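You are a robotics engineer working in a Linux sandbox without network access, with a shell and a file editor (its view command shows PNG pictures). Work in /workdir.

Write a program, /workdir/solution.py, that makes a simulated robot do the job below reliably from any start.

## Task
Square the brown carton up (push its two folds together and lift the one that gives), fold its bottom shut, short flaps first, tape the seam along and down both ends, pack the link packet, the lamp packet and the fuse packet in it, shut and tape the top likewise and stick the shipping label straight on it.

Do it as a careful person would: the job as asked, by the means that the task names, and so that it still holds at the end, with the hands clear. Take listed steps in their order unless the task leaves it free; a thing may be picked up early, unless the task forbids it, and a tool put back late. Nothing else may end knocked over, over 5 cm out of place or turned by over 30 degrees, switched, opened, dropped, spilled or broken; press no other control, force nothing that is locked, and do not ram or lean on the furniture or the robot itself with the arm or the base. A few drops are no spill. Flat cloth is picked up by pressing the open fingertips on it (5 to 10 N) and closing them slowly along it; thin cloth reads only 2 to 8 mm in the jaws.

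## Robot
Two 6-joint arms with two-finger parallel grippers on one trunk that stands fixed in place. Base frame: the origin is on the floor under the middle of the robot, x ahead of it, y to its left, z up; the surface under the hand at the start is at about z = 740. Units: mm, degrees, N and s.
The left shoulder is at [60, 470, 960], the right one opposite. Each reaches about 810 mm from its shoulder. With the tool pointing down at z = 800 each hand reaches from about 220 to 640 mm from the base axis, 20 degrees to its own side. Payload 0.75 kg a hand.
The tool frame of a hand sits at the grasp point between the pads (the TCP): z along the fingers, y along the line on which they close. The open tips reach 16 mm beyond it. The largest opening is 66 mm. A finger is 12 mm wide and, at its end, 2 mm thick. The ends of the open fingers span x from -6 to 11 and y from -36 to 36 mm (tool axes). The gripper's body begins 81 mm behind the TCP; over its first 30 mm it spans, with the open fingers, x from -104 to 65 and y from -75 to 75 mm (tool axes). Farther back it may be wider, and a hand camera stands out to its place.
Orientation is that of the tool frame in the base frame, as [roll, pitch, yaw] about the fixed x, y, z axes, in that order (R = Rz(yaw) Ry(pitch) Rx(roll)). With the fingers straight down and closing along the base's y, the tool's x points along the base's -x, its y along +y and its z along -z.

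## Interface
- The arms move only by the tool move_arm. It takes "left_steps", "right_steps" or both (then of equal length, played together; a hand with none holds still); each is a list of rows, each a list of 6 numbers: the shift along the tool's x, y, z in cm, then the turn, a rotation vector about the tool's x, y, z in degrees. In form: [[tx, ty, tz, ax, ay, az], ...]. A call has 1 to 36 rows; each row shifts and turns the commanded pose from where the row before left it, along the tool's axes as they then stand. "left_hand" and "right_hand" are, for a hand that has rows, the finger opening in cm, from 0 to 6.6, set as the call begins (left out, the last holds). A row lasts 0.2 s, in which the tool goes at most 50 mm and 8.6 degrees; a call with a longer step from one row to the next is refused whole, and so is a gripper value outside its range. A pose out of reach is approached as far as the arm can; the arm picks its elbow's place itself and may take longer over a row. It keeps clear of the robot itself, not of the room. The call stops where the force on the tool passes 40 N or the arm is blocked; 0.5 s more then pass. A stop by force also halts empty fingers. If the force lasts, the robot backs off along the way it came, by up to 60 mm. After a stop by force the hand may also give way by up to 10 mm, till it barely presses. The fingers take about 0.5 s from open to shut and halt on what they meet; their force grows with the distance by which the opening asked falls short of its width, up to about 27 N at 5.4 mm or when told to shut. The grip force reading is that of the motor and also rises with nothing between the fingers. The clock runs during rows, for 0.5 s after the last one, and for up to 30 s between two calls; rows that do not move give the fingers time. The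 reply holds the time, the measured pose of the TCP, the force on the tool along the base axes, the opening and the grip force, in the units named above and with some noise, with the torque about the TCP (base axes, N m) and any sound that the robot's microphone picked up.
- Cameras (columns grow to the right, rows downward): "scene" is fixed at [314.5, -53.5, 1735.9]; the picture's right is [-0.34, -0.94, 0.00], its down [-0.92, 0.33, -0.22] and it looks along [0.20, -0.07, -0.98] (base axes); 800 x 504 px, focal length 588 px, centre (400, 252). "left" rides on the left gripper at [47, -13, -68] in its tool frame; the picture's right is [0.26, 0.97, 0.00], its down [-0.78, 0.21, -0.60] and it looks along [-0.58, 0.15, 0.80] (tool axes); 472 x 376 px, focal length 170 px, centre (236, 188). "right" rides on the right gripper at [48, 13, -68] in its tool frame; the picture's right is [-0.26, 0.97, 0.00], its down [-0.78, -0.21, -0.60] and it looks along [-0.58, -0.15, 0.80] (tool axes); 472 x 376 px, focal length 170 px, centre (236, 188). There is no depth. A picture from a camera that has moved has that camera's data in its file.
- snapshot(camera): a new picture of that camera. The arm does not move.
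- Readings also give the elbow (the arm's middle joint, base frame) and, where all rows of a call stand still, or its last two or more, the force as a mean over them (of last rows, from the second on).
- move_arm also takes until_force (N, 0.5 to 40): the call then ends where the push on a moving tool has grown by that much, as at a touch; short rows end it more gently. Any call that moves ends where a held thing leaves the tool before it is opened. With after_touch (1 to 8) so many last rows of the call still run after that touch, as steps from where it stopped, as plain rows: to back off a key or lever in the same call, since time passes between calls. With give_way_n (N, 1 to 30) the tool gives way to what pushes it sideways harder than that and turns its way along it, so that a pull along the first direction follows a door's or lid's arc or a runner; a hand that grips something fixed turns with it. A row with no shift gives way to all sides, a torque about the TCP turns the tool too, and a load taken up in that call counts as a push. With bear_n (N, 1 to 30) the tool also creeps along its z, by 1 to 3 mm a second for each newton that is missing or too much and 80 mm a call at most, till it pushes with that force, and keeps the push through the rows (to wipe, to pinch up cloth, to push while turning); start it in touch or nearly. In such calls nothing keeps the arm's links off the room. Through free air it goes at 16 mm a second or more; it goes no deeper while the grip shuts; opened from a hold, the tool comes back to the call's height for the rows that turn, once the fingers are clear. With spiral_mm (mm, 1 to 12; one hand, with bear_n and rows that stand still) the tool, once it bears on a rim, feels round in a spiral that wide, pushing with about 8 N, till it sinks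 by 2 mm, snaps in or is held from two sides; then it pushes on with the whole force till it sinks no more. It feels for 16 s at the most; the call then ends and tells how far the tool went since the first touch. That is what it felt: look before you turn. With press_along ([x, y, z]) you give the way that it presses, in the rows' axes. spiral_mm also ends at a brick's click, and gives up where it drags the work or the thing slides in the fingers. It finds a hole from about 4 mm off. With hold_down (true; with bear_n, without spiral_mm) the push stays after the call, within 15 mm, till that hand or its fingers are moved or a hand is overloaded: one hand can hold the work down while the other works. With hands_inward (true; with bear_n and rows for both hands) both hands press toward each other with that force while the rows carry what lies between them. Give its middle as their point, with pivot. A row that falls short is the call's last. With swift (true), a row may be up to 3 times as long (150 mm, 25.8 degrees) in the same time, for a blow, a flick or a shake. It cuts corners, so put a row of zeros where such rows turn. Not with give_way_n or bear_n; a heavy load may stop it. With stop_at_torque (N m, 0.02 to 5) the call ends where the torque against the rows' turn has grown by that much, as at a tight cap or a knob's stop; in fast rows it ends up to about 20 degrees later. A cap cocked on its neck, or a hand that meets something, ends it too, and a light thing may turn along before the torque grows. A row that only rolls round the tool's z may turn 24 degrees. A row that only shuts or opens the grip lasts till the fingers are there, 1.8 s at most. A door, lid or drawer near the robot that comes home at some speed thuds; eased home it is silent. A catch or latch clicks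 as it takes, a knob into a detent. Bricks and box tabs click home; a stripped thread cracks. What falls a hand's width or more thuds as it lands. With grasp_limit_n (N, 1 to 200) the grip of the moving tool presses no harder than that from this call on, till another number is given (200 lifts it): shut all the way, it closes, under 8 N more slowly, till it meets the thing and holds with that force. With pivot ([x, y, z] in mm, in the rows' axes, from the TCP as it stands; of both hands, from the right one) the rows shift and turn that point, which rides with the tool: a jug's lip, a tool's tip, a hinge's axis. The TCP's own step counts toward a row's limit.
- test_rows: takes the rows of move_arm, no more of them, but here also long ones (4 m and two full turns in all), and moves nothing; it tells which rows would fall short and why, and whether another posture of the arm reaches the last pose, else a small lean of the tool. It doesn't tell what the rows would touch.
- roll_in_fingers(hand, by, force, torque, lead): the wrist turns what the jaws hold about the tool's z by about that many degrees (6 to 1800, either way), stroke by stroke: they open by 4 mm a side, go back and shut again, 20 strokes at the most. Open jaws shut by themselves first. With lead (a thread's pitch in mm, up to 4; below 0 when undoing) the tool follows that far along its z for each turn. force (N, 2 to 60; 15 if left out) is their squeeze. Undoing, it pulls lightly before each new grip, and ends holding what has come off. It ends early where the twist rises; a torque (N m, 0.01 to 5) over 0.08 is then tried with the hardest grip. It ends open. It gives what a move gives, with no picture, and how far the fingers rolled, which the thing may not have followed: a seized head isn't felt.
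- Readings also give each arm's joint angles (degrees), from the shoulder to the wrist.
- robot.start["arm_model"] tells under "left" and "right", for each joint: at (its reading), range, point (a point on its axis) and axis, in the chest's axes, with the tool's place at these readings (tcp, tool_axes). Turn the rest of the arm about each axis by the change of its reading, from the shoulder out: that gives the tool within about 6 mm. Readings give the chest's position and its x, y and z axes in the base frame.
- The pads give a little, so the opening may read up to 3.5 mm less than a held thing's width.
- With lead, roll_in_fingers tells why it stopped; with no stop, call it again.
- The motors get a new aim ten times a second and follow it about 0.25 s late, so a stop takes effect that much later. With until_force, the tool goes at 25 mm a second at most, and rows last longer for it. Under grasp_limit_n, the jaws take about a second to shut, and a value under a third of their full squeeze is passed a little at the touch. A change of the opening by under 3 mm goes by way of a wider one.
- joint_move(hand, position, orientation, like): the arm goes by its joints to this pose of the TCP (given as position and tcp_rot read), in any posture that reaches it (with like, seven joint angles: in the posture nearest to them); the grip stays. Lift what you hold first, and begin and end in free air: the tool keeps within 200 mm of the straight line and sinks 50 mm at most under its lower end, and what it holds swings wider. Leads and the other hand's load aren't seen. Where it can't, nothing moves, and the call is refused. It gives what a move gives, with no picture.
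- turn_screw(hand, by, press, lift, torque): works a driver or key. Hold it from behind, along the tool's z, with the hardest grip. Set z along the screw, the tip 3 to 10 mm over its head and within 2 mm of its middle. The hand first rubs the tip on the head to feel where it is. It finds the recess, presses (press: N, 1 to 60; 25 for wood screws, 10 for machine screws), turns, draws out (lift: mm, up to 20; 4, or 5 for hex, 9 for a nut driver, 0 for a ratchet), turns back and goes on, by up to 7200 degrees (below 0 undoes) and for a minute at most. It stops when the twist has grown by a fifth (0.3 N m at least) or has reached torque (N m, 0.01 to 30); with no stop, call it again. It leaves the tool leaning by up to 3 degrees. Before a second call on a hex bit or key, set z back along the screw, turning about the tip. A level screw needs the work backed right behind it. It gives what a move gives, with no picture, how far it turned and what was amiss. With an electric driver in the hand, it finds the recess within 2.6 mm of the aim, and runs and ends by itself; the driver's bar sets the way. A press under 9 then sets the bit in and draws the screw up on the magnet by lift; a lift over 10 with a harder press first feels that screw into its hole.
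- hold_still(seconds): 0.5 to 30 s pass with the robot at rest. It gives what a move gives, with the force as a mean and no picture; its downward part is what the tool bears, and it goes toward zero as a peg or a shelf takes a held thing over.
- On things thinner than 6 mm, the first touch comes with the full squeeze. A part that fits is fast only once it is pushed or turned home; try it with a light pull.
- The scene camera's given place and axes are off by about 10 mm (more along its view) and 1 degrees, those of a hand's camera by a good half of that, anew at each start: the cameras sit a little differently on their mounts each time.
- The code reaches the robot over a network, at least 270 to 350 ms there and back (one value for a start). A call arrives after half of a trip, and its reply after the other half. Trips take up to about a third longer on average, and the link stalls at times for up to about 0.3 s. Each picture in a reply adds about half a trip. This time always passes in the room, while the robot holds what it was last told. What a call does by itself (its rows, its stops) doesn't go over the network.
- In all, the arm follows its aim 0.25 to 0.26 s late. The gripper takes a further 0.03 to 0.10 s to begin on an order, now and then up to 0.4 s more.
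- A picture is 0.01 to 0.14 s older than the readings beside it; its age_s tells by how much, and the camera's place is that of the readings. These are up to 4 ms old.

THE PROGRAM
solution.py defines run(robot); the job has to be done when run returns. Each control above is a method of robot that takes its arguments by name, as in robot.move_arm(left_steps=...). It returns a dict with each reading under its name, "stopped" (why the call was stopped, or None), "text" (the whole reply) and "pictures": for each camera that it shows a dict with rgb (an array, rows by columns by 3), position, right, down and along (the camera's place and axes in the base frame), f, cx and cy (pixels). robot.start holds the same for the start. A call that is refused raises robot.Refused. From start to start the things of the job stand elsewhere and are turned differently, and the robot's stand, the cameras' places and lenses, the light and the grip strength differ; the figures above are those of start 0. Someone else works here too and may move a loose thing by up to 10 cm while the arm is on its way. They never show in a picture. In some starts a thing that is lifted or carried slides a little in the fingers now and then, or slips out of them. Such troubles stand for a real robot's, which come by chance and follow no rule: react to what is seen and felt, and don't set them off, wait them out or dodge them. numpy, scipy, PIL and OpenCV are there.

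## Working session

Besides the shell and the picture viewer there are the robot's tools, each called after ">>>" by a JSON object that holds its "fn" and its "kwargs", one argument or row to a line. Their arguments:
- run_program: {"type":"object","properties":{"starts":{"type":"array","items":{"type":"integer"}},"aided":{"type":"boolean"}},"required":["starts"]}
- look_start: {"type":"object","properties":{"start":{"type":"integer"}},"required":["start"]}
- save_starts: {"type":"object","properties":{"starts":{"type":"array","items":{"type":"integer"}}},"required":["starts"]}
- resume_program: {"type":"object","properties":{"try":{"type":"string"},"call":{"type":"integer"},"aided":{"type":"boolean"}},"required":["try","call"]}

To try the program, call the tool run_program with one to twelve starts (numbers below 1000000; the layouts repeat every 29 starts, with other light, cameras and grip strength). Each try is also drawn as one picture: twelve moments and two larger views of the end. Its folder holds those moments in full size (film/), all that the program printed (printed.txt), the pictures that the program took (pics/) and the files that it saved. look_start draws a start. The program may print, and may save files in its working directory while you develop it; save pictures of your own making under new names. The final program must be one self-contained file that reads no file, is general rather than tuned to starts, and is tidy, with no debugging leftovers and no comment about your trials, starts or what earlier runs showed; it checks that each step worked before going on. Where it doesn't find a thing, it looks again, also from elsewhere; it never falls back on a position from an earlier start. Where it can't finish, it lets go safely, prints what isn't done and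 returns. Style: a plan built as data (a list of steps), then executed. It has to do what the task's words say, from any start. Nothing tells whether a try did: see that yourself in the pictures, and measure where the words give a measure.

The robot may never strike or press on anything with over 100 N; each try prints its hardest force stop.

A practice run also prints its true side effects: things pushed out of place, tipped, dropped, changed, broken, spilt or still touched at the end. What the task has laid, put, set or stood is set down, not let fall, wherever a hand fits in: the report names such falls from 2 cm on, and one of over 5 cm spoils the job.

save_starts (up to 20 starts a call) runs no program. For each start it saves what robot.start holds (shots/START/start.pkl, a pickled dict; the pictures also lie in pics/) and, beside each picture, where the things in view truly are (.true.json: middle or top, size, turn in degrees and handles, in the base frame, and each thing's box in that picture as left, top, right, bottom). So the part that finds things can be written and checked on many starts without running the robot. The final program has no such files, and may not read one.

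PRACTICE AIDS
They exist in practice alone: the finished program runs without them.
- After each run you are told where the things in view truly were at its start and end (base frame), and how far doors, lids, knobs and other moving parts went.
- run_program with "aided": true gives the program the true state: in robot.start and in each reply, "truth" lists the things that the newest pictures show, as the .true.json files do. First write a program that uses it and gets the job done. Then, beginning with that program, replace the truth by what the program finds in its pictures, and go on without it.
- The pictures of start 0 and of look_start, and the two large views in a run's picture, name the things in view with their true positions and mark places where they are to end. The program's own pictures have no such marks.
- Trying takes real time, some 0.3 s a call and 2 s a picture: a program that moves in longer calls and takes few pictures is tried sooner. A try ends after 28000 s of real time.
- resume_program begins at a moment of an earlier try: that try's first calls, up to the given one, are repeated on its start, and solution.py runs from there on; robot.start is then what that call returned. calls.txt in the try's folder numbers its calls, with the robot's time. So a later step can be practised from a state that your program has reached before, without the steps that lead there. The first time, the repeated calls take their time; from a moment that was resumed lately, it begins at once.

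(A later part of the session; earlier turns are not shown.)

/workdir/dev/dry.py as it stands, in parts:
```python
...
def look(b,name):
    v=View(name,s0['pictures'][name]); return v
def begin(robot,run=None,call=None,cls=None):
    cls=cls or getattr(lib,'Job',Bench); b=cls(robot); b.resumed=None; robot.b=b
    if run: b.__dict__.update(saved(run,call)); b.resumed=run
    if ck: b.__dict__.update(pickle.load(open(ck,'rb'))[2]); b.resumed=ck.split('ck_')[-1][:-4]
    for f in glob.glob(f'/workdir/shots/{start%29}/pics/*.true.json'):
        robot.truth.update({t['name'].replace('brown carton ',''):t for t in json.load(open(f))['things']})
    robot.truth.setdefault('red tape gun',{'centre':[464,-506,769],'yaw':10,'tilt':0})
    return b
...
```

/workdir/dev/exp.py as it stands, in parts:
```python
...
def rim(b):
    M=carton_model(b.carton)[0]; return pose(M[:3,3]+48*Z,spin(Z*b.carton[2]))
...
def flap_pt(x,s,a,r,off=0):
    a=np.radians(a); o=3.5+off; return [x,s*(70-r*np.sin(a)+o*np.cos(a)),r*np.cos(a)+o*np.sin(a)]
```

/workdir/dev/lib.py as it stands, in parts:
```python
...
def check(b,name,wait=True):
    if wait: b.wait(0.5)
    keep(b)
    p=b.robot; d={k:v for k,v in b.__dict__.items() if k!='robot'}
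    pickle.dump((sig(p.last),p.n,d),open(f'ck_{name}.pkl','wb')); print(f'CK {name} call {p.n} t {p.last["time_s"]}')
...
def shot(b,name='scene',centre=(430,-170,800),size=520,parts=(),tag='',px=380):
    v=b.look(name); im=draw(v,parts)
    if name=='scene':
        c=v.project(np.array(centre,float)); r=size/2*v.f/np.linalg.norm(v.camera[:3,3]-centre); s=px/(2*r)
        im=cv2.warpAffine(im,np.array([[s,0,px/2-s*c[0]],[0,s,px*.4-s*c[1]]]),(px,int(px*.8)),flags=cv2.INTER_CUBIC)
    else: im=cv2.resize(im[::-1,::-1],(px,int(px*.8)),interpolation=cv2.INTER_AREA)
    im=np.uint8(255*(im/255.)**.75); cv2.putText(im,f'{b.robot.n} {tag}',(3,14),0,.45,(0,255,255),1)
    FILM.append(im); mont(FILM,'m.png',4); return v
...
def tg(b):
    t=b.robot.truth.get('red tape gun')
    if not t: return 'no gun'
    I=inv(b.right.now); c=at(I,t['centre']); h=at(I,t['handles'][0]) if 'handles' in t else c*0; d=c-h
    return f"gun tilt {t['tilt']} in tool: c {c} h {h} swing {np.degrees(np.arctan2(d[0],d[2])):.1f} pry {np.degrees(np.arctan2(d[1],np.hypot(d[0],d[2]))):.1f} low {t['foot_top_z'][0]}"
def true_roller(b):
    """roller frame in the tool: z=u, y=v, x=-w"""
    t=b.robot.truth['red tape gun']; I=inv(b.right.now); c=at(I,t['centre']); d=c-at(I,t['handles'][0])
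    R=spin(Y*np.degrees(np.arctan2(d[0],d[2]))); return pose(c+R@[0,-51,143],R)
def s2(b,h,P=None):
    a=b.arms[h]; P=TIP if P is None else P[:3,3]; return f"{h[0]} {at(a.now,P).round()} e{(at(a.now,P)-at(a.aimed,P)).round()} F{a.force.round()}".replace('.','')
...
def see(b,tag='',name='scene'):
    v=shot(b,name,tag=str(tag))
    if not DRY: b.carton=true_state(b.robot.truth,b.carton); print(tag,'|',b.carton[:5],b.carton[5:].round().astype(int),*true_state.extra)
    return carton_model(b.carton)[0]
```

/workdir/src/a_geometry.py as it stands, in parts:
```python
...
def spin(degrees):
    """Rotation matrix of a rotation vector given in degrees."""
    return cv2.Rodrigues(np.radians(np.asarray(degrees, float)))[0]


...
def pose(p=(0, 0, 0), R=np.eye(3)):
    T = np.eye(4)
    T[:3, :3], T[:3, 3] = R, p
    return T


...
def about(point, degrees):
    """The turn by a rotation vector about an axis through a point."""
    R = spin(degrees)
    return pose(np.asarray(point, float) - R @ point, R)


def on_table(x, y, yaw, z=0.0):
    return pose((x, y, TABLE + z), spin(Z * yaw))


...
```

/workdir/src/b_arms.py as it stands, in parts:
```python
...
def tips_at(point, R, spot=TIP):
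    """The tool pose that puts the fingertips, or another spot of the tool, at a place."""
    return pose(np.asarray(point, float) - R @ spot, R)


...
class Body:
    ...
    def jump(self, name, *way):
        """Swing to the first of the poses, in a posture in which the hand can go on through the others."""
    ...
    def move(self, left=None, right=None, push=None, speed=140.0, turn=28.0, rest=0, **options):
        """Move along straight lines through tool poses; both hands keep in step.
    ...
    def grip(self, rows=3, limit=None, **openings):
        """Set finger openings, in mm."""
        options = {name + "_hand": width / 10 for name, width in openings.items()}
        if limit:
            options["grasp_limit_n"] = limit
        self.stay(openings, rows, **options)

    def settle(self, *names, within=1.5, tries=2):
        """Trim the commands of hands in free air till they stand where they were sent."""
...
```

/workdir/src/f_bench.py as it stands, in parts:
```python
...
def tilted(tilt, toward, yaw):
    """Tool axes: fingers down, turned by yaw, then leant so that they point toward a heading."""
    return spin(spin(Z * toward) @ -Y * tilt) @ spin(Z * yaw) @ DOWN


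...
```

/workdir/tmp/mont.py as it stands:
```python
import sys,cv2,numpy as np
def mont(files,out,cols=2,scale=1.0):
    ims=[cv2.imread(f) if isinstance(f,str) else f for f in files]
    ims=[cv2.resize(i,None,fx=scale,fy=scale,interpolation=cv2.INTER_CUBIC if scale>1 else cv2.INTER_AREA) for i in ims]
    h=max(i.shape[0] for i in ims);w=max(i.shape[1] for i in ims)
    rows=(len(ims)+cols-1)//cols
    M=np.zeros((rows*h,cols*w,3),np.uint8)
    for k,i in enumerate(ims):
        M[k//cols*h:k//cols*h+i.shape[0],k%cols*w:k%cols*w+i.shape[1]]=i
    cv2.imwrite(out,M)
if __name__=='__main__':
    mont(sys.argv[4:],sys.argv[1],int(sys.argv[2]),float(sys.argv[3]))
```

```bash
cd /workdir && cat dev/lib.py dev/dry.py src/f_bench.py
```

```text
import os,glob,pickle,time,sys,json
os.environ.setdefault('OMP_NUM_THREADS','1')
for _f in sorted(glob.glob('/workdir/src/*.py')): exec(compile(open(_f).read(),_f,'exec'))
np.set_printoptions(precision=1, suppress=True, linewidth=200)
sys.path.append('/workdir/tmp')
from mont import mont
def draw(view,parts=(),s=1.0,col=(0,255,0),im=None):
    if im is None: im=cv2.resize(cv2.cvtColor(np.uint8(view.rgb),cv2.COLOR_RGB2BGR),None,fx=s,fy=s,interpolation=cv2.INTER_CUBIC)
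    if len(parts):
        for p in view.outline(parts,4)[2]: cv2.circle(im,tuple(np.int32((p+.5)*s*16-8)),12,col,-1,cv2.LINE_AA,4)
    return im
class Proxy:
    def __init__(s,robot,n=0): s._r=robot; s.n=n; s.start=robot.start; s.last=robot.start; s.Refused=robot.Refused; s.truth={}; s.note(robot.start)
    def note(s,r):
        if 'truth' in r: s.truth={t['name'].replace('brown carton ',''):t for t in r['truth']}
        for l in r.get('text','').split('\n'):
            if l and not l.startswith(('left_','right_','time_s','chest','taken')) and 'joints allow' not in l: print(f'  [{s.n}]',l[:200])
    def __getattr__(s,k):
        def f(**kw):
            s.n+=1; r=getattr(s._r,k)(**kw); s.note(r)
            if 'time_s' in r: s.last=r
            return r
        return f
def sig(r): return np.r_[r['time_s'],r['left_joint angles'],r['right_joint angles']]
def check(b,name,wait=True):
    if wait: b.wait(0.5)
    keep(b)
    p=b.robot; d={k:v for k,v in b.__dict__.items() if k!='robot'}
    pickle.dump((sig(p.last),p.n,d),open(f'ck_{name}.pkl','wb')); print(f'CK {name} call {p.n} t {p.last["time_s"]}')
def saved(run,call):
    f=open(f'/workdir/runs/{run}/states.pkl','rb'); best=None
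    while True:
        try: n,d=pickle.load(f)
        except EOFError: return best
        if n<=call: best=d
def keep(b):
    with open('states.pkl','ab') as f: pickle.dump((b.robot.n,{k:v for k,v in b.__dict__.items() if k not in('robot','views')}),f)
def begin(robot,run=None,call=None,cls=None):
    sys.stdout=open('log.txt','w',buffering=1)
    cls=cls or globals().get('Job',Bench); p=Proxy(robot)
    if run:
        b=cls.__new__(cls); b.__dict__.update(saved(run,call)); b.robot=p; p.n=call; b.resumed=run; return b
    if robot.start['time_s']>0:
        best=None
        for f in sorted(glob.glob('/workdir/runs/*/ck_*.pkl'),key=os.path.getmtime)[::-1][:600]:
            try: s,n,d=pickle.load(open(f,'rb'))
            except Exception: continue
            e=abs(s-sig(robot.start)).sum()
            if best is None or e<best[0]: best=(e,f,n,d)
            if e<.01: break
        b=cls.__new__(cls); b.__dict__.update(best[3]); b.robot=p; p.n=best[2]; b.resumed=best[1].split('ck_')[-1][:-4]; print('resumed',best[1][13:],round(best[0],1))
        return b
    b=cls(p); b.resumed=None; return b
def cached_survey(b):
    f='/workdir/ck/cal_%s.pkl'%'_'.join(str(x) for x in b.robot.start['pictures']['scene']['position'])
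    if os.path.exists(f):
        A,b.scene,b.places,b.balance=pickle.load(open(f,'rb'))
        for h in HANDS: a=b.arms[h]; a.base,a.offset,a.mount,a.given_mount=A[h]; b.jump(h,PARK[h])
    else:
        b.survey(); pickle.dump(({h:(a.base,a.offset,a.mount,a.given_mount) for h,a in b.arms.items()},b.scene,b.places,b.balance),open(f,'wb'))
def tr(b):
    T=b.robot.truth; o=''
    for n,t in T.items():
        if 'now' in t: o+=f" {''.join(w[0] for w in n.split()[:2])}={t['now']:.0f}"
        elif n in('brown carton','red tape gun'): o+=f" {n.split()[-1]}={np.array(t['centre'],int)} y{t['yaw']:.0f} t{t['tilt']}"
    return o
def st(b,h):
    a=b.arms[h]; return f"{h[0]}: tip {at(a.now,TIP)} err {at(a.now,TIP)-at(a.aimed,TIP)} dq {a.q-a.goal} F {a.force} w {a.opening}"
FILM=[]
def shot(b,name='scene',centre=(430,-170,800),size=520,parts=(),tag='',px=380):
    v=b.look(name); im=draw(v,parts)
    if name=='scene':
        c=v.project(np.array(centre,float)); r=size/2*v.f/np.linalg.norm(v.camera[:3,3]-centre); s=px/(2*r)
        im=cv2.warpAffine(im,np.array([[s,0,px/2-s*c[0]],[0,s,px*.4-s*c[1]]]),(px,int(px*.8)),flags=cv2.INTER_CUBIC)
    else: im=cv2.resize(im[::-1,::-1],(px,int(px*.8)),interpolation=cv2.INTER_AREA)
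    im=np.uint8(255*(im/255.)**.75); cv2.putText(im,f'{b.robot.n} {tag}',(3,14),0,.45,(0,255,255),1)
    FILM.append(im); mont(FILM,'m.png',4); return v
START=int(os.getcwd().split('start')[-1].split('_')[0]) if 'start' in os.getcwd() else -1
def tg(b):
    t=b.robot.truth.get('red tape gun')
    if not t: return 'no gun'
    I=inv(b.right.now); c=at(I,t['centre']); h=at(I,t['handles'][0]) if 'handles' in t else c*0; d=c-h
    return f"gun tilt {t['tilt']} in tool: c {c} h {h} swing {np.degrees(np.arctan2(d[0],d[2])):.1f} pry {np.degrees(np.arctan2(d[1],np.hypot(d[0],d[2]))):.1f} low {t['foot_top_z'][0]}"
def true_roller(b):
    """roller frame in the tool: z=u, y=v, x=-w"""
    t=b.robot.truth['red tape gun']; I=inv(b.right.now); c=at(I,t['centre']); d=c-at(I,t['handles'][0])
    R=spin(Y*np.degrees(np.arctan2(d[0],d[2]))); return pose(c+R@[0,-51,143],R)
def s2(b,h,P=None):
    a=b.arms[h]; P=TIP if P is None else P[:3,3]; return f"{h[0]} {at(a.now,P).round()} e{(at(a.now,P)-at(a.aimed,P)).round()} F{a.force.round()}".replace('.','')
DRY=False
_take=Body.take
def _logged(b,r):
    o=_take(b,r); keep(b)
    with open('joints.txt','a') as f:
        for h,a in b.arms.items():
            J=a.jacobian(a.q); tau=-(np.degrees(J[:3].T@a.force)/1000+J[3:].T@np.array(r[h+'_moment']))
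            f.write(' '.join(f'{v:.3f}' for v in np.r_[h=='right',a.q,a.refine(a.told,a.refine(a.told,a.goal))-a.q,tau,a.sag(a.q)])+'\n')
    return o
Body.take=_logged
_look=Bench.look
def _kept(b,name):
    v=_look(b,name)
    pickle.dump(dict(name=name,png=cv2.imencode('.png',np.uint8(v.rgb))[1],f=v.f,centre=v.centre,camera=v.camera,balance=v.balance,
        arms={h:(a.now,a.opening,a.q,[a.base@F for F in a.frames(a.q+a.offset)]) for h,a in b.arms.items()},truth=b.robot.truth,state=getattr(b,'carton',None)),open(f'v{b.robot.n:03d}_{name}.pkl','wb'))
    return v
Bench.look=_kept
def load_view(f):
    d=pickle.load(open(f,'rb')); C=d['camera']
    v=View(d['name'],dict(rgb=cv2.imdecode(d['png'],1),f=d['f'],cx=d['centre'][0]+.5,cy=d['centre'][1]+.5,position=C[:3,3],along=C[:3,2],right=C[:3,0]),d['balance'])
    for h,(T,w,q,F) in d['arms'].items(): v.blockers+=[(s,T) for s in [whole_finger(w,k) for k in (1,-1)]+HAND_SOLIDS*(h!=v.name)]
    v.truth,v.arms,v.state=d['truth'],d['arms'],d['state']; return v
def true_skew(T):
    for n,f in (('left wall',lambda a:a),('right wall',lambda a:a),('back wall',lambda a:180-a)):
        if n in T: return f(T[n]['now'])
    return 90.
SIDES=('front','right','back','left')
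def true_state(T,guess):
    s=np.array(guess,float); s[SKEW]=true_skew(T) if any(n+' wall' in T for n in SIDES) else s[SKEW]
    names=['brown carton']+[n+' wall' for n in SIDES[1:]]+[f'{n} {e} flap' for e in ('bottom','top') for n in SIDES]
    for i,n in enumerate(names[4:]):
        if n in T: s[5+i]=T[n]['now']
    def res(x):
        t=s.copy(); t[:4]=x[:4]; M,parts=carton_model(t)
        r=[at(P,S.points.mean(0))+Z*x[4]-T[n]['centre'] for n,(S,P) in zip(names,parts) if n in T]
        if 'inside' in T: r.append(at(parts[0][1],[100,-42,70])+Z*x[4]-T['inside']['top'])
        return np.r_[np.ravel(r),.002*(x[:4]-s[:4])]
    o=least_squares(res,np.r_[s[:4],0]); s[:4]=o.x[:4]; true_state.extra=(round(o.x[4],1),round(abs(o.fun).max(),1)); return s
def see(b,tag='',name='scene'):
    v=shot(b,name,tag=str(tag))
    if not DRY: b.carton=true_state(b.robot.truth,b.carton); print(tag,'|',b.carton[:5],b.carton[5:].round().astype(int),*true_state.extra)
    return carton_model(b.carton)[0]
"""python dev/dry.py START [ck.pkl]: run solution.py on an ideal kinematic robot"""
import sys,os,runpy,pickle
sys.path.insert(0,'/workdir/dev')
import lib
from lib import *
start=int(sys.argv[1]); ck=os.path.abspath(sys.argv[2]) if len(sys.argv)>2 else None
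s0=pickle.load(open(f'/workdir/shots/{start%29}/start.pkl','rb'))
class Fake:
    Refused=RuntimeError; start=s0; n=0; last={'time_s':0,'right_finger_force':0,'left_finger_force':0}; truth={}
    def __getattr__(s,k):
        def f(**kw):
            s.n+=1
            if k=='snapshot': return s0
            s.last['time_s']+=.9+.2*max([len(v) for n,v in kw.items() if n.endswith('_steps')]+[0])+(k=='joint_move')*1.2
            for h in HANDS:
                if h+'_hand' in kw: s.b.arms[h].opening=kw[h+'_hand']*10
            return {}
        return f
def take(b,r):
    for a in b.arms.values(): a.q=a.goal.copy()
def look(b,name):
    v=View(name,s0['pictures'][name]); return v
def begin(robot,run=None,call=None,cls=None):
    cls=cls or getattr(lib,'Job',Bench); b=cls(robot); b.resumed=None; robot.b=b
    if run: b.__dict__.update(saved(run,call)); b.resumed=run
    if ck: b.__dict__.update(pickle.load(open(ck,'rb'))[2]); b.resumed=ck.split('ck_')[-1][:-4]
    for f in glob.glob(f'/workdir/shots/{start%29}/pics/*.true.json'):
        robot.truth.update({t['name'].replace('brown carton ',''):t for t in json.load(open(f))['things']})
    robot.truth.setdefault('red tape gun',{'centre':[464,-506,769],'yaw':10,'tilt':0})
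    return b
def survey(b):
    T=b.robot.truth; b.scene=np.eye(4)
    b.places={k:np.r_[T[n]['centre'][:2],T[n]['yaw']] for k,n in (('carton','brown carton'),('link','link packet'),('lamp','lamp packet'),('fuse','fuse packet')) if n in T}; b.places['table']=np.array([280,290,0.])
    for h in HANDS: b.jump(h,PARK[h])
Body.take=take; Bench.look=look; lib.begin=begin; lib.cached_survey=survey; lib.START=start; lib.DRY=True
lib.shot=lambda b,name='scene',*a,**k:look(b,name); lib.tg=lib.tr=lambda b:''; lib.check=lambda *a,**k:None
lib.true_roller=lambda b:pose([-42,-33,237],spin(Y*-10.4))
os.makedirs('/workdir/tmp/dry',exist_ok=True); os.chdir('/workdir/tmp/dry'); open('m.png','w')
if os.path.exists('/workdir/dev/clash.py'): exec(open('/workdir/dev/clash.py').read())
r=Fake(); g=runpy.run_path('/workdir/solution.py',{'print':lambda *a,**k:None}); g['run'](r); print('dry ok',r.n,'calls',round(r.last['time_s']),'s')
# ---------------------------------------------------------------- the bench

def tilted(tilt, toward, yaw):
    """Tool axes: fingers down, turned by yaw, then leant so that they point toward a heading."""
    return spin(spin(Z * toward) @ -Y * tilt) @ spin(Z * yaw) @ DOWN


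SURVEY = {"left": ((430, 150, 920, 45, -135, -135), (440, 70, 940, 45, -60, -60), (400, -30, 900, 30, -60, -90),
                   (340, 210, 930, 45, -60, 135), (500, -30, 910, 45, -90, 90), (310, -100, 930, 30, -60, 45)),
          "right": ((460, -470, 970, 30, -105, 120), (330, -260, 920, 30, -15, 45), (420, -20, 920, 30, -30, 30),
                    (460, -370, 920, 30, 60, -105), (390, -40, 910, 15, 150, -45), (420, -200, 910, 30, 165, -90))}
HAND_SOLIDS = [block((-22, 30), (-75, 75), (-112, -81)), block((-30, 30), (-30, 30), (-225, -110)),
               block((-130, -62), (-32, 32), (-165, -105)), block((36, 66), (-26, 26), (-95, -62))]


def whole_finger(opening, side):
    corners = [(0, -1, 14), (10, -1, 14), (0, 1, 14), (10, 1, 14), (-22, 4, -55), (30, 4, -55),
               (-22, 24, -55), (30, 24, -55), (-20, 4, -81), (20, 4, -81), (-20, 22, -81), (20, 22, -81)]
    return Solid([(x, side * (opening / 2 + y), z) for x, y, z in corners])


class Bench(Body):
    """The robot with its cameras, and what it knows of the table."""

    def __init__(self, robot):
        super().__init__(robot)
        self.balance, self.scene, self.places = {}, None, {}

    def look(self, name):
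        view = View(name, self.robot.snapshot(camera=name)["pictures"][name], self.balance.get(name))
        self.balance[name] = view.balance
        if name in HANDS:
            arm = self.arms[name]
            arm.q = view.q = arm.refine(view.given @ inv(arm.given_mount), arm.q)
            view.camera = arm.now @ arm.mount
        elif self.scene is not None:
            view.camera = self.scene
        if self.scene is not None:
            for arm in self.arms.values():
                solids = [whole_finger(arm.opening, side) for side in (1, -1)]
                view.blockers += [(solid, arm.now) for solid in solids + HAND_SOLIDS * (arm.name != name)]
        return view

    def survey(self):
        """Look at the table from many places and calibrate arms and cameras on it."""
        self.park()
        views = [self.look(name) for name in ("scene",) + HANDS]
        for name in HANDS:
            for stand in SURVEY[name]:
                self.swing(name, self.arms[name].solve(pose(stand[:3], tilted(*stand[3:])), UPRIGHT))
                views.append(self.look(name))
            self.park(name)
        self.places, shares = calibrate(self, views)
        self.scene = views[0].camera
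        print(self.places, shares)
```

>>> {"fn": "resume_program", "kwargs": {
  "try": "017_start35",
  "call": 101,
  "aided": true
}}

```text
start 35: the program ran to its end; ended at 224 s after 44 calls; force stops 0; side effects: ks carton back bottom is still touched; picture: runs/028_start35/film.png
truly, at the start (base frame, mm): link packet middle [428.0, 64.0, 757.0], turned -68.0 degrees; brown carton inside top [378.0, -140.0, 813.0], turned -90.0 degrees; lamp packet middle [398.0, 224.0, 759.0], turned -66.0 degrees; fuse packet middle [302.0, 61.0, 755.0], turned -161.0 degrees; shipping label middle [573.0, 90.0, 815.0], turned -90.0 degrees; brown carton left bottom flap middle [340.0, -110.0, 748.0], turned to 0.0 degrees (shut 90.0, open 0.0); brown carton front bottom flap middle [336.0, -140.0, 742.0], turned to 0.0 degrees (shut 90.0, open 0.0); brown carton left wall middle [420.0, -110.0, 748.0], turned to 2.0 degrees (shut 90.0, open 0.0); brown carton back bottom flap middle [336.0, -280.0, 751.0], turned to 0.0 degrees (shut 90.0, open 0.0); brown carton back wall middle [420.0, -280.0, 751.0], turned to 178.0 degrees (shut 90.0, open 0.0); brown carton left top flap middle [500.0, -110.0, 748.0], turned to 0.0 degrees (shut 90.0, open 0.0); brown carton front top flap middle [504.0, -140.0, 742.0], turned to 0.0 degrees (shut 90.0, open 0.0); brown carton back top flap middle [504.0, -280.0, 751.0], turned to 0.0 degrees (shut 90.0, open 0.0); label feeder middle [606.0, 90.0, 777.0], turned -90.0 degrees
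truly, at the end (base frame, mm): brown carton middle [323.0, -112.0, 859.0], turned -92.0 degrees; link packet middle [492.0, 222.0, 757.0], turned -180.0 degrees; brown carton inside top [394.0, -114.0, 901.0], turned -92.0 degrees; lamp packet middle [397.0, 224.0, 759.0], turned -66.0 degrees; fuse packet middle [302.0, 231.0, 755.0], turned -180.0 degrees; shipping label middle [573.0, 90.0, 815.0], turned -90.0 degrees; brown carton back bottom flap middle [431.0, -115.0, 907.0], turned to 90.3 degrees (shut 90.0, open 0.0); brown carton right bottom flap middle [392.0, -180.0, 903.0], turned to 90.0 degrees (shut 90.0, open 0.0); brown carton back wall middle [466.0, -116.0, 859.0], turned to 89.8 degrees (shut 90.0, open 0.0); brown carton left bottom flap middle [397.0, -48.0, 903.0], turned to 90.0 degrees (shut 90.0, open 0.0); brown carton front bottom flap middle [335.0, -112.0, 941.0], turned to 20.1 degrees (shut 90.0, open 0.0); brown carton left wall middle [398.0, -12.0, 859.0], turned to 90.2 degrees (shut 90.0, open 0.0); brown carton left top flap middle [398.0, -13.0, 779.0], turned to 1.2 degrees (shut 90.0, open 0.0); brown carton front top flap middle [322.0, -112.0, 775.0], turned to -0.1 degrees (shut 90.0, open 0.0); label feeder middle [606.0, 90.0, 777.0], turned -90.0 degrees; carton leaflet middle [784.0, -240.0, 873.0], turned -90.0 degrees
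truly, parts that move: brown carton left bottom flap turns from 90 (shut) to 0 (open) degrees: 0 at the start, 0 to 118.5 on the way, 90 at the end; brown carton front bottom flap turns from 90 (shut) to 0 (open) degrees: 0 at the start, 0 to 38.7 on the way, 20.1 at the end; brown carton left wall turns from 90 (shut) to 0 (open) degrees: 2 at the start, 2 to 90.6 on the way, 90.2 at the end; brown carton back bottom flap turns from 90 (shut) to 0 (open) degrees: 0 at the start, 0 to 90.3 on the way, 90.3 at the end; brown carton back wall turns from 90 (shut) to 0 (open) degrees: 178 at the start, 89.4 to 178 on the way, 89.8 at the end; brown carton left top flap turns from 90 (shut) to 0 (open) degrees: 0 at the start, 0 to 1.2 on the way, 1.2 at the end; brown carton front top flap turns from 90 (shut) to 0 (open) degrees: 0 at the start, -0.5 to 0.4 on the way, -0.1 at the end; brown carton back top flap turns from 90 (shut) to 0 (open) degrees: 0 at the start, -1.9 to 1.9 on the way, 0.8 at the end
```

```bash
cd /workdir && cat runs/028_start35/log.txt
```

```text
resumed /017_start35/ck_s5.pkl 1.8
 | [ 401.5 -112.   -89.7  -89.9   88.8] [1 0 0 0 0 0 0 1] -0.6 0.5
l [407 -42 891] e[5 3 4] F[-6  4  4] r [ 407 -184  891] e[ 5 -5  4] F[-6 -2  8]
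128 | [ 401.5 -108.7  -88.6  -90.    88.9] [  2 122   0 118   0   0   2   1] -0.8 3.4
l [402 -36 934] e[ 1 -1 -3] F[ 7 -8 -2] r [ 404 -187  936] e[ 3  1 -1] F[ 6  1 -2]
rest | [ 401.1 -108.7  -88.6  -90.    88.8] [ 1 66  0 63  0  0  2  1] -0.8 1.4
CK s6 call 118 t 186.7
l [331 -50 910] e[1 1 1] F[-3  4  2] r [ 429 -161  903] e[ 1 -2 -1] F[-5 -3  1]
pressed | [ 402.  -109.   -88.3  -90.    89. ] [ 1 96  0 87  0  0  1  1] -0.9 1.7
l [329 -51 910] e[ 1  0 -0] F[ 5 -6 -0] r [ 429 -160  903] e[ 1 -2 -1] F[-5 -4  2]
pinch | [ 403.7 -110.   -88.7  -89.9   89.4] [ 0 96  0 80  0  0  1  1] -0.8 1.9
l [331 -50 914] e[1 0 3] F[-1  0  1] r [ 427 -159  904] e[ 0 -0 -0] F[-3 -1  2]
rolled | [ 401.8 -109.3  -89.6  -91.6   90.6] [36 98  0 86  0  0 -2  1] -0.7 2.4
CK s7 call 126 t 197.8
l [327 -51 913] e[-3 -1  2] F[-8  4  0] r [ 462 -123  955] e[ 4 -5 -5] F[18  2  3]
20 | [ 395.9 -112.7  -91.2  -91.5   90.4] [38 86 14 86  0  0 -2  1] -0.8 2.3
l [326 -52 911] e[-4 -1  1] F[ 0 -4  0] r [ 438 -120  947] e[ 0 -1 -2] F[14  3  5]
45 | [ 394.7 -113.4  -91.8  -90.7   90.4] [38 86 42 86  0  0 -1  1] -0.8 2.2
l [326 -52 911] e[-4 -1  0] F[-4  2 -0] r [ 424 -119  929] e[-0 -1 -2] F[12  4  4]
70 | [ 394.2 -113.4  -91.9  -90.5   90.4] [39 88 69 88  0  0 -1  1] -0.9 2.3
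l [326 -52 911] e[-4 -1  0] F[-2  1  0] r [ 420 -119  914] e[ 0 -0  1] F[5 4 4]
90 | [ 394.3 -113.5  -91.8  -90.6   90.4] [39 90 89 90  0  0 -1  1] -1.0 2.3
l [326 -52 911] e[-4 -1  0] F[-2  0  1] r [ 420 -120  912] e[ 0 -1 -1] F[-2 -1 16]
20N | [ 394.  -114.   -91.8  -90.7   90.2] [39 90 90 90  0  0 -1  1] -1.1 2.1
CK s8 call 140 t 216.8
l [325   8 928] e[-1  0 -0] F[ 6 -7 -2] r [ 420 -120  912] e[ 0 -1 -2] F[-2 -0 17]
out | [ 394.7 -114.   -92.   -90.1   90.2] [20 90 90 90  0  0  1  1] -1.1 2.0
CK s9 call 145 t 224.3
```

View /workdir/runs/028_start35/m.png

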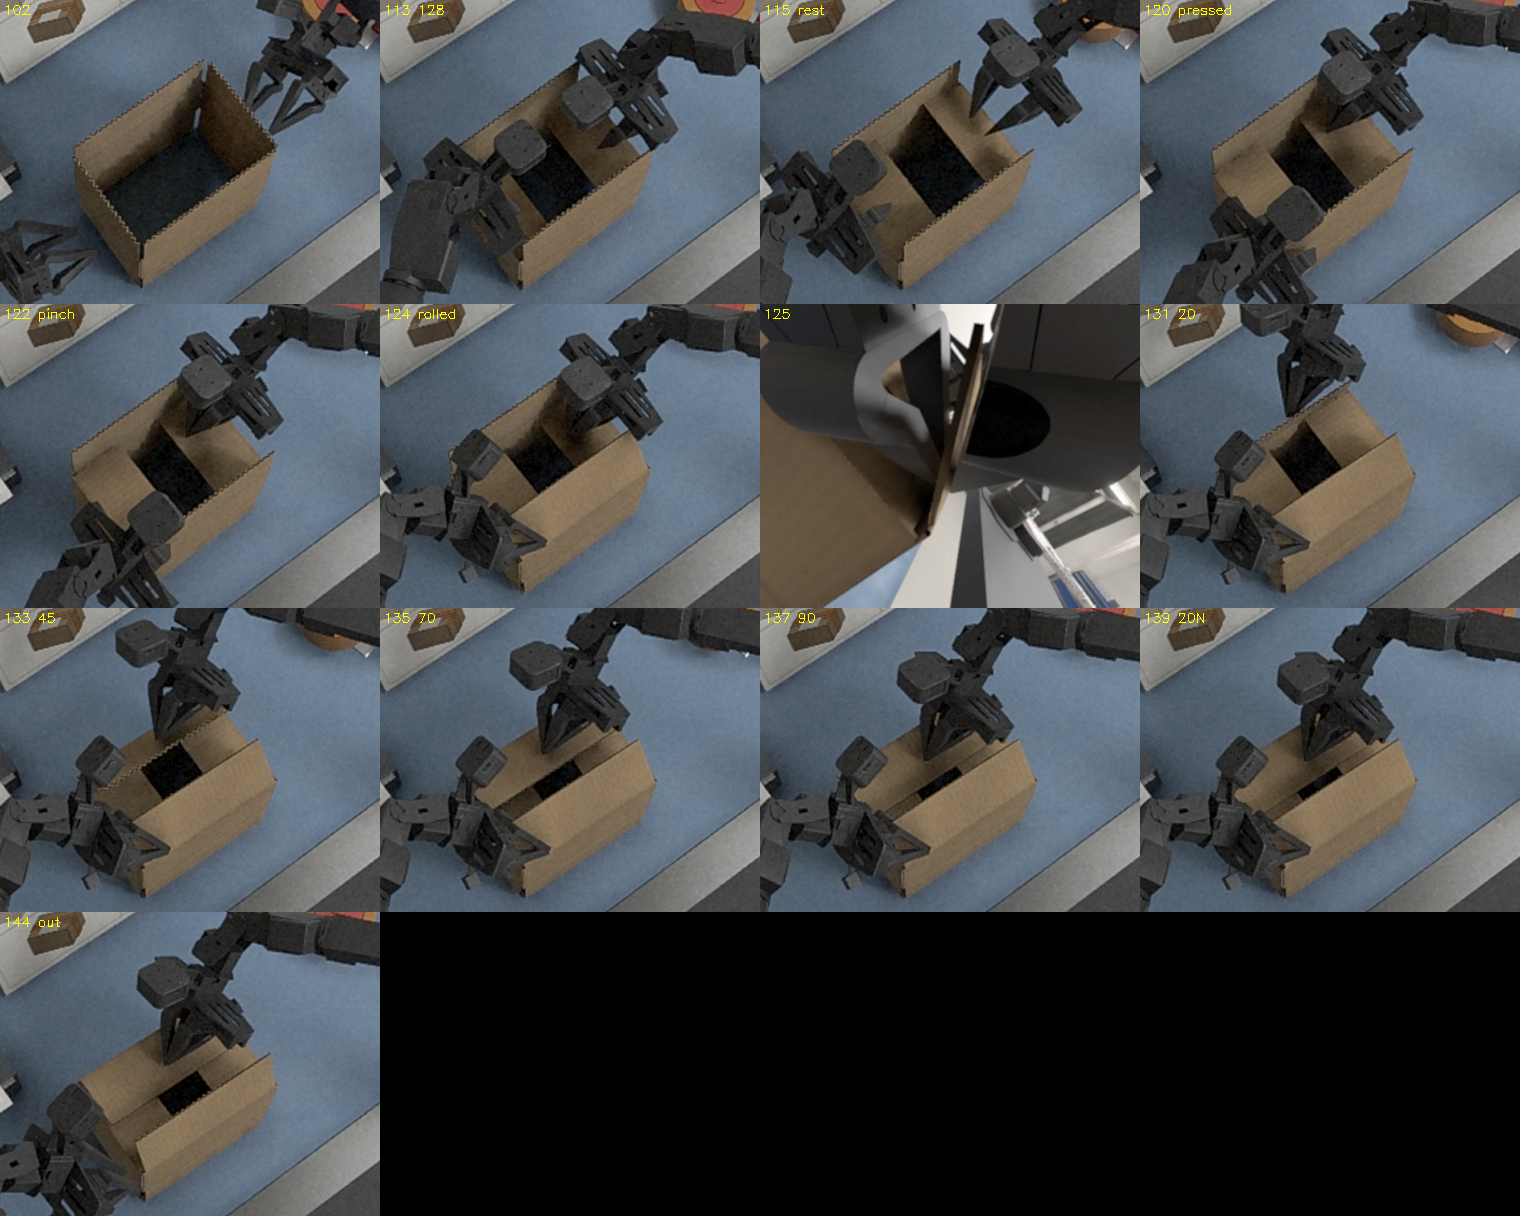

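```bash
cd /workdir; cp solution.py dev/flaps028.py; ls runs/008* runs/007*| head -60; ls dev tmp | head -120; cat src/d_things.py
```

```text
runs/007_start35:
calls.txt
ck_h.pkl
ck_i.pkl
ck_j.pkl
film
film.png
log.txt
m.png
pics
printed.txt
solution.py

runs/007_start6:
calls.txt
ck_h.pkl
ck_i.pkl
ck_j.pkl
film
film.png
log.txt
m.png
pics
printed.txt
solution.py

runs/007_start8:
calls.txt
ck_h.pkl
ck_i.pkl
ck_j.pkl
film
film.png
log.txt
m.png
pics
printed.txt
solution.py

runs/008_start6:
calls.txt
ck_t0.pkl
ck_t1.pkl
ck_t2.pkl
film
film.png
log.txt
m.png
pics
printed.txt
solution.py

runs/008_start8:
calls.txt
film
film.png
log.txt
pics
printed.txt
solution.py
dev:
__pycache__
base.py
dry.py
exp.py
flaps028.py
lib.py

tmp:
__pycache__
a.png
b.png
cal.py
col.py
dry
fing.py
g2.py
greedy.py
gun.py
k.py
lay.py
mont.py
o.py
servo.py
stiff.py
study.pkl
study.py
study2.py
study3.py
z.py
# ---------------------------------------------------------------- the things

LONG, WIDE, CARD, FLAP = 200.0, 140.0, 3.5, 71.5     # the carton's inner size, board and flaps
WALLS = (("front", LONG, 48.0), ("right", WIDE, 44.0), ("back", LONG, 48.0), ("left", WIDE, 44.0))
WALL_SOLIDS = [block((0, length), (-half, half), (-CARD, 0)) for _, length, half in WALLS]
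FLAP_SOLIDS = {end: [block((3, length - 3), (0, end * FLAP), (-CARD, 0)) for _, length, _ in WALLS]
               for end in (-1, 1)}
FLAT_SKEW = 2.2
FLAT_SHAPE = [oblong((-100, 240), (-119, 119))]
PACKETS = {"link": (50.0, 110.0, 35.0), "lamp": (52.0, 85.0, 38.0), "fuse": (45.0, 85.0, 30.0)}
PACKET_SOLIDS = {name: block((-w / 2, w / 2), (-l / 2, l / 2), (0, h)) for name, (w, l, h) in PACKETS.items()}
TABLE_SOLID = block((0, 1000), (-1000, 0), (-0.01, 0))


def carton_parts(T, skew=FLAT_SKEW, bottom=(0, 0, 0, 0), top=(0, 0, 0, 0)):
    """Walls, bottom flaps and top flaps. T lies on the front wall's outer face, y toward the top."""
    hinge, walls = T @ pose((-LONG / 2, 0, CARD)), []
    for (_, length, _), bend in zip(WALLS, (skew, 180 - skew) * 2):
        walls.append(hinge)
        hinge = hinge @ pose(X * length, spin(-Y * bend))
    parts = list(zip(WALL_SOLIDS, walls))
    for end, angles in ((-1, bottom), (1, top)):
        parts += [(solid, wall @ pose(Y * end * half, spin(X * end * angle)))
                  for solid, wall, (_, _, half), angle in zip(FLAP_SOLIDS[end], walls, WALLS, angles)]
    return parts


# A carton's state: where its middle is, its yaw, its roll about its length, its skew, its flaps.
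PLACE, ROLL, SKEW, FLAPS = slice(0, 3), 3, 4, {-1: slice(5, 9), 1: slice(9, 13)}


def carton_model(state):
    """The pose of the middle of a carton that rests on the table, and its parts."""
    skew = np.radians(state[SKEW])
    middle = on_table(*state[PLACE]) @ pose(R=spin(X * state[ROLL]))
    corner = pose((-WIDE / 2 * np.cos(skew), 0, -CARD - WIDE / 2 * np.sin(skew)))
    parts = carton_parts(middle @ corner, state[SKEW], state[FLAPS[-1]], state[FLAPS[1]])
    lift = pose(Z * (TABLE - min(at(T, solid.points)[:, 2].min() for solid, T in parts)))
    return lift @ middle, [(solid, lift @ T) for solid, T in parts]


FLAT_PARTS = carton_parts(np.eye(4))


def flat_parts(place):
    T = on_table(*place)
    return [(solid, T @ part) for solid, part in FLAT_PARTS]


def find_flat(views):
    return search(views, "card", 10, FLAT_SHAPE, np.arange(-175, 5, 5))


def find_packet(views, name, area=((200, 760), (-330, 420))):
    width, length, height = PACKETS[name]
    shape = [oblong((-width / 2, width / 2), (-length / 2, length / 2))]
    return search(views, name, height, shape, np.arange(-90, 90, 7.5), area, "table card")
```

```bash
cd /workdir && cat runs/007_start35/solution.py runs/008_start6/solution.py; cat runs/008_start6/log.txt | cut -c1-220; grep -o '"name": "red tape gun[^}]*}' shots/6/pics/*.true.json | head -3
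```

```text
import sys; sys.path.insert(0,'/workdir/dev')
from lib import *
def run(robot):
    b=begin(robot); cached_survey(b)
    b.look('right'); t=b.robot.truth['red tape gun']; G=on_table(*t['centre'][:2],t['yaw'])
    u0,w0,rev={6:(-90,27,0),35:(-95,20,0),8:(-85,29,0)}[START]
    g=lambda u,w,tilt=0:G@pose([u,-17,w],spin(Y*-tilt)@spin(Z*180*rev)@DOWN)
    b.jump('right',g(u0,130)); shot(b,'right'); t=b.robot.truth['red tape gun']; G=on_table(*t['centre'][:2],t['yaw'])
    b.move(right=g(u0,w0)); b.settle('right'); b.grip(right=0,rows=5); b.look('right'); print(st(b,'right'),tg(b))
    def arc(a):
        p=at(about([153,0,0],Y*a),[u0,0,w0]); return g(p[0],p[2])
    for a in (20,40,60):
        b.move(right=[arc(a-10),arc(a)],speed=80,rest=1); b.look('right'); print(a,st(b,'right'),tg(b))
    P=arc(60)
    for dz in (30,90):
        b.move(right=pose(Z*dz)@P,speed=50,rest=2); shot(b,'right'); print(dz,st(b,'right'),tg(b))
    P=pose(Z*90)@P; check(b,'h')
    for a in (10,20,30,0):
        b.move(right=P@pose(R=spin(Y*-a)),rest=2); shot(b,'right'); print('tilt',a,st(b,'right'),tg(b))
    check(b,'i')
    P=pose([400,-330,1060],DOWN); b.move(right=P)
    b.jump('left',pose([400,-60,900],tilted(55,-90,-90)))
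    for a in (0,30,60,0,-20,0):
        b.move(right=P@pose(R=spin(X*-a)),rest=2); shot(b,'left'); print('lean',a,st(b,'right'),tg(b))
    shot(b)
    check(b,'j')
import sys; sys.path.insert(0,'/workdir/dev')
from lib import *
def run(robot):
    b=begin(robot); cached_survey(b)
    b.look('right'); t=b.robot.truth['red tape gun']; G=on_table(*t['centre'][:2],t['yaw'])
    u0,w0,rev={6:(-82,39,0),35:(-78,39,1),8:(-82,39,0)}[START]
    g=lambda u,w,tilt=0:G@pose([u,-17,w],spin(Y*-tilt)@spin(Z*180*rev)@DOWN)
    b.jump('right',g(u0,130)); b.look('right'); t=b.robot.truth['red tape gun']; G=on_table(*t['centre'][:2],t['yaw'])
    b.move(right=g(u0,w0)); b.settle('right'); b.grip(right=0,rows=5)
    def arc(a):
        p=at(about([153,0,0],Y*a),[u0,0,w0]); return g(p[0],p[2])
    P=pose(Z*70)@arc(60)
    b.move(right=[arc(a) for a in range(10,61,10)]+[P,P@pose(R=spin(Y*(15 if rev else -15)))],speed=90,rest=2); b.look('right'); print(tg(b))
    cx,cy,_=b.places['carton']; top=TABLE+12.3
    Rl=true_roller(b)
    def rol(y,z,lean): return pose([cx,y,z],spin(X*lean)@spin(Z*180*rev)@DOWN)@inv(Rl)
    if rev: Rl[1,3]+=102
    y0=cy-90; print(Rl)
    b.move(right=rol(y0,top+60,25))
    L=lambda z:tips_at([cx,cy+75,z],tilted(35,-90,-90))
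    b.jump('left',L(830)); b.move(left=L(TABLE+1)); b.look('right'); print(tg(b),s2(b,'left'))
    Rl=true_roller(b)
    if rev: Rl[1,3]+=102
    b.move(right=rol(y0,top+20,25)); b.settle('right'); check(b,'t0')
    c=(cx,cy-150,780)
    def rep(tag,sc=0): 
        shot(b,'left',tag=tag); print(tag,s2(b,'right',Rl),tg(b).split('h [')[-1][18:],b.right.opening)
        if sc: shot(b,centre=c,size=380)
    b.move(right=rol(y0,top+11.5-6,25),speed=20,rest=2); rep('press')
    for d in (20,60,120):
        b.move(right=rol(y0-d,top+11.5-6,25),speed=40,rest=1); rep(f'd{d}',d>100)
    check(b,'t1')
    if START==8:
        b.move(right=rol(y0-135,top+11.5+10,25),speed=40,rest=1); rep('lift')
    for lean in (0,-15,-30,-38):
        b.move(right=rol(y0-120-15*(START==8),top+11.5+(10 if START==8 else -4),lean),speed=60,rest=1); rep(f'lean{lean}')
    check(b,'t2')
    b.move(right=rol(y0-150,top+11.5+20,-38),speed=60,rest=1); rep('pull')
    b.move(right=rol(y0-170,top+80,20),speed=80,rest=1); rep('away',1)
gun tilt 66 in tool: c [-16.3  18.4  96. ] h [0.6 1.8 3.3] swing -10.4 pry 10.0 low 783.0
[[  1.    0.   -0.2 -42.1]
 [  0.    1.    0.  -32.6]
 [  0.2   0.    1.  236.7]
 [  0.    0.    0.    1. ]]
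gun tilt 91 in tool: c [-15.2  18.8  95.6] h [1.4 2.  2.8] swing -10.1 pry 10.1 low 792.0 l [418 -71 751] e[ 0 -4 10] F[-7  8  9]
CK t0 call 18 t 29.1
press r [ 421 -231  763] e[3 2 5] F[-2 -0 -2]  -10.3 pry 10.1 low 748.0 21.7
d20 r [ 421 -248  763] e[4 4 5] F[ 8  2 -0]  -10.4 pry 10.6 low 748.0 21.7
d60 r [ 421 -288  763] e[3 4 5] F[ 7  0 -1]  -11.0 pry 10.4 low 748.0 21.7
d120 r [ 420 -349  763] e[2 4 5] F[-7  1 -2]  -11.0 pry 10.0 low 748.0 21.7
CK t1 call 28 t 41.0
lean0 r [ 417 -349  761] e[-0  3  2] F[-7 -4 -6]  -10.6 pry 10.4 low 752.0 21.7
lean-15 r [ 416 -349  761] e[-1  3  2] F[-8 -5 -6]  -10.1 pry 10.0 low 724.0 21.7
lean-30 r [ 416 -349  761] e[-1  3  1] F[-9 -8 -6]  -10.0 pry 10.0 low 698.0 21.7
lean-38 r [ 417 -348  761] e[-1  4  1] F[-10 -10  -5]  -10.8 pry 9.8 low 687.0 21.7
CK t2 call 37 t 53.1
pull r [ 416 -378  779] e[-1  4 -5] F[12 12 -4]  -10.6 pry 10.4 low 703.0 21.7
away r [ 418 -402  834] e[ 0 -0  1] F[-4  0 -6]  -10.5 pry 10.2 low 820.0 21.7
```

View /workdir/runs/008_start6/m.png

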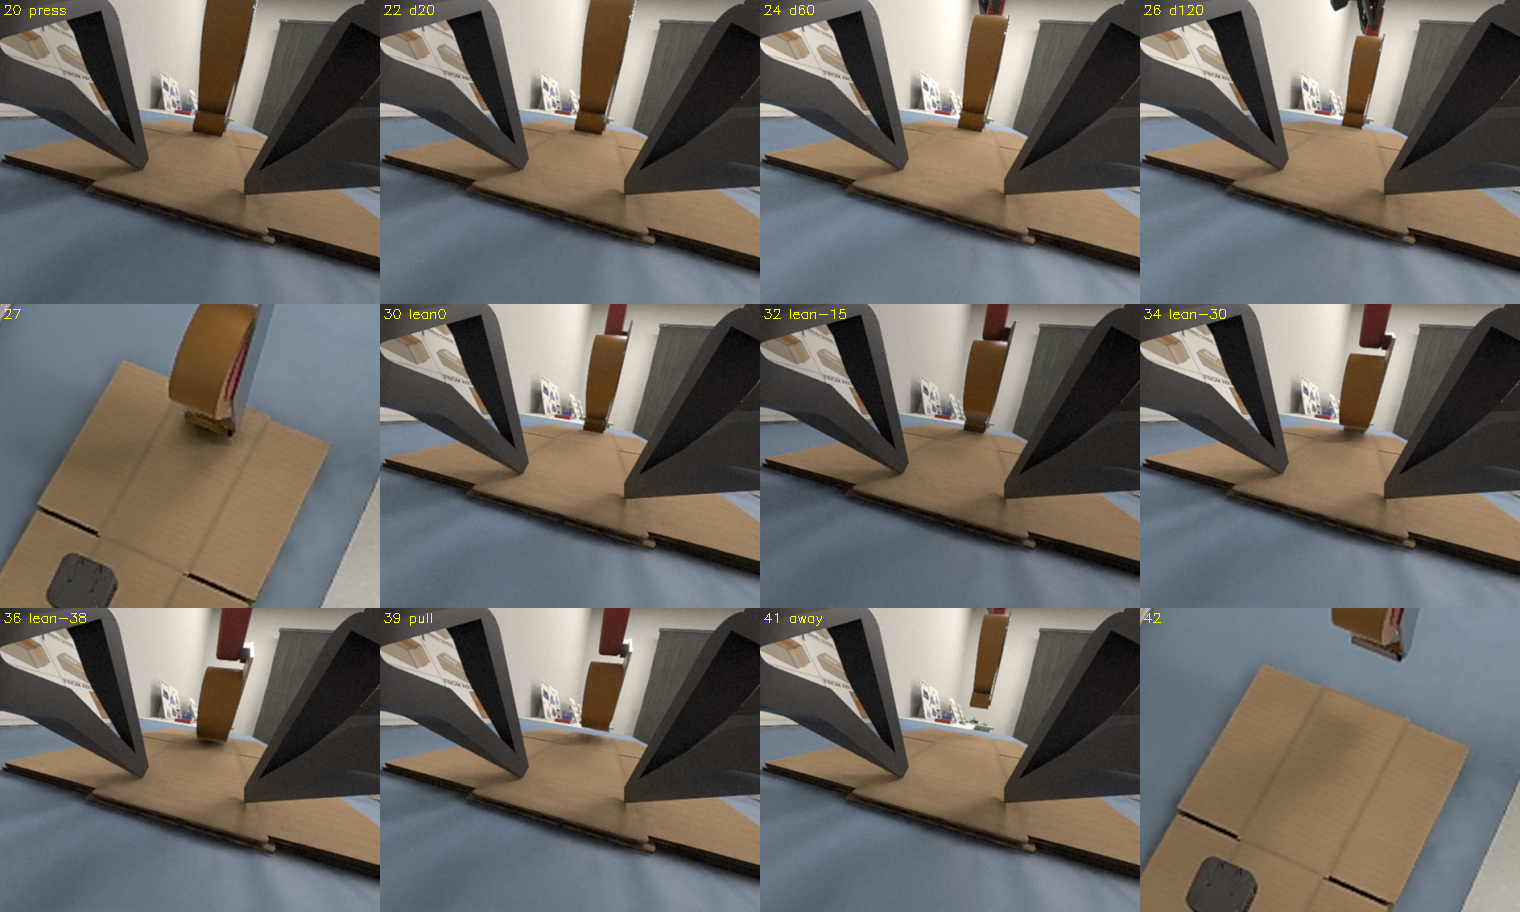

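```bash
cd /workdir && cat >> dev/exp.py <<'EOF'
def pick_gun(b,back=-5):
    b.jump('right',pose([380,-520,900],DOWN)); b.look('right'); t=b.robot.truth['red tape gun']; G=b.gun_home=on_table(*t['centre'][:2],t['yaw'])
    u0,w0=-82,39
    g=lambda u,w:G@pose([u,-17,w],DOWN)
    b.move(right=[g(u0,110),g(u0,w0)],right_hand=5); b.settle('right'); b.grip(right=0,rows=5,limit=200)
    def arc(a):
        p=at(about([153,0,0],Y*a),[u0,0,w0]); return g(p[0],p[2])
    P=pose(Z*70)@arc(60)
    b.move(right=[arc(a) for a in range(10,61,10)]+[P,P@pose(R=spin(Y*back))],speed=90,rest=2); b.look('right'); print(tg(b))
    b.Rl=true_roller(b)
def rol(b,F,x,z,lean,y=0):
    return F@pose([x,y,z],spin(Y*lean)@spin(Z*90)@DOWN)@inv(b.Rl)
EOF
cat > solution.py <<'EOF'
import sys; sys.path.insert(0,'/workdir/dev')
from exp import *
def run(robot):
    b=begin(robot); see(b); F=rim(b)
    def rep(t): print(s2(b,'left'),s2(b,'right')); see(b,t)
    def push(s,a,f): return f*F[:3,:3]@[0,-s*np.cos(np.radians(a)),-np.sin(np.radians(a))]
    def near(a,r=55,off=0): return F@tips_at(flap_pt(-3,-1,a,r+10*(a<35),off),tilted(55,75,75),TOE if a<35 else HEEL)
    b.move(left=pose(Z*60)@b.left.aimed,left_hand=0)
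    b.jump('left',pose([0,60,50])@near(20,off=30),near(20),near(90,80)); b.move(left=[near(20,off=30),near(20,off=8)],rest=1); b.settle('left')
    A=(20,30,45,60,75,90)
    b.move(left=[near(a) for a in A],push={'left':[push(-1,a,7*(a>20)) for a in A]},speed=50,rest=1); rep('near')
    b.move(left=near(90,79),push={'left':-6*Z},speed=30,rest=1); rep('slid')
    b.move(push={'left':-18*Z,'right':0*Z}); b.move(right=pose([0,-60,80])@b.right.aimed); rep('held'); check(b,'s10')
    pick_gun(b); F=rim(b)
    way=[rol(b,F,60,90,40),rol(b,F,-135,45,35),rol(b,F,-135,0,22),rol(b,F,-130,-50,15)]
    b.move(right=[pose([-40,0,80])@b.right.aimed,way[0]]); shot(b,'right'); print(tg(b)); b.Rl=true_roller(b); check(b,'s11')
    way=[rol(b,F,-135,45,35),rol(b,F,-135,0,22),rol(b,F,-130,-50,15)]
    b.move(right=way,rest=1); b.settle('right'); b.right.spot=b.Rl[:3,3]
    def rep(t): shot(b,'right',tag=t); print(s2(b,'left'),s2(b,'right',b.Rl),tg(b).split('swing')[-1]); see(b,t); print([k for k in b.robot.truth if 'tape' in k])
    rep('ready'); check(b,'s12')
    def go(x,z,lean,n,f=8):
        p=f*F[:3,:3]@[np.cos(np.radians(n)),0,-np.sin(np.radians(n))]
        b.move(right=rol(b,F,x,z,lean),push={'right':p,'left':-18*Z-p*[.5,.5,0]},speed=35,rest=1)
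    go(-115,-50,15,0); rep('press')
    go(-115,0,22,0); rep('up')
    go(-111,11,28,45); go(-100,15,33,90); go(-60,15,35,90); rep('top'); check(b,'s13')
EOF
python dev/dry.py 35 runs/028_start35/ck_s9.pkl
```

```text
Traceback (most recent call last):
  File "/workdir/dev/dry.py", line 40, in <module>
    r=Fake(); g=runpy.run_path('/workdir/solution.py',{'print':lambda *a,**k:None}); g['run'](r); print('dry ok',r.n,'calls',round(r.last['time_s']),'s')
                                                                                     ~~~~~~~~^^^
  File "/workdir/solution.py", line 18, in run
    b.move(right=way,rest=1); b.settle('right'); b.right.spot=b.Rl[:3,3]
    ~~~~~~^^^^^^^^^^^^^^^^^^
  File "/workdir/src/b_arms.py", line 247, in move
    q = self.arms[name].onward(track[name][-1][0], blend(start, end, share))
  File "/workdir/src/b_arms.py", line 133, in onward
    then = self.solve(tool, q)
  File "/workdir/src/b_arms.py", line 128, in solve
    raise Trouble(f"the {self.name} hand cannot reach {tool[:3, 3].round()}")
lib.Trouble: the right hand cannot reach [ 398.  -56. 1152.]
```

```bash
cd /workdir && sed -i 's/pose(\[-42,-33,237\],spin(Y\*-10.4))/pose([-76,-33,227],spin(Y*-20))/' dev/dry.py && python dev/dry.py 35 runs/028_start35/ck_s9.pkl
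```

```text
Traceback (most recent call last):
  File "/workdir/dev/dry.py", line 40, in <module>
    r=Fake(); g=runpy.run_path('/workdir/solution.py',{'print':lambda *a,**k:None}); g['run'](r); print('dry ok',r.n,'calls',round(r.last['time_s']),'s')
                                                                                     ~~~~~~~~^^^
  File "/workdir/solution.py", line 18, in run
    b.move(right=way,rest=1); b.settle('right'); b.right.spot=b.Rl[:3,3]
    ~~~~~~^^^^^^^^^^^^^^^^^^
  File "/workdir/src/b_arms.py", line 247, in move
    q = self.arms[name].onward(track[name][-1][0], blend(start, end, share))
  File "/workdir/src/b_arms.py", line 133, in onward
    then = self.solve(tool, q)
  File "/workdir/src/b_arms.py", line 128, in solve
    raise Trouble(f"the {self.name} hand cannot reach {tool[:3, 3].round()}")
lib.Trouble: the right hand cannot reach [ 402.  -89. 1168.]
```

```bash
cd /workdir && sed -i 's/pose(\[-76,-33,227\],spin(Y\*-20))/pose([62,-33,233],spin(Y*15))/' dev/dry.py && sed -i 's/back=-5/back=-40/' dev/exp.py && python dev/dry.py 35 runs/028_start35/ck_s9.pkl
```

```text
dry ok 20 calls 51 s
```

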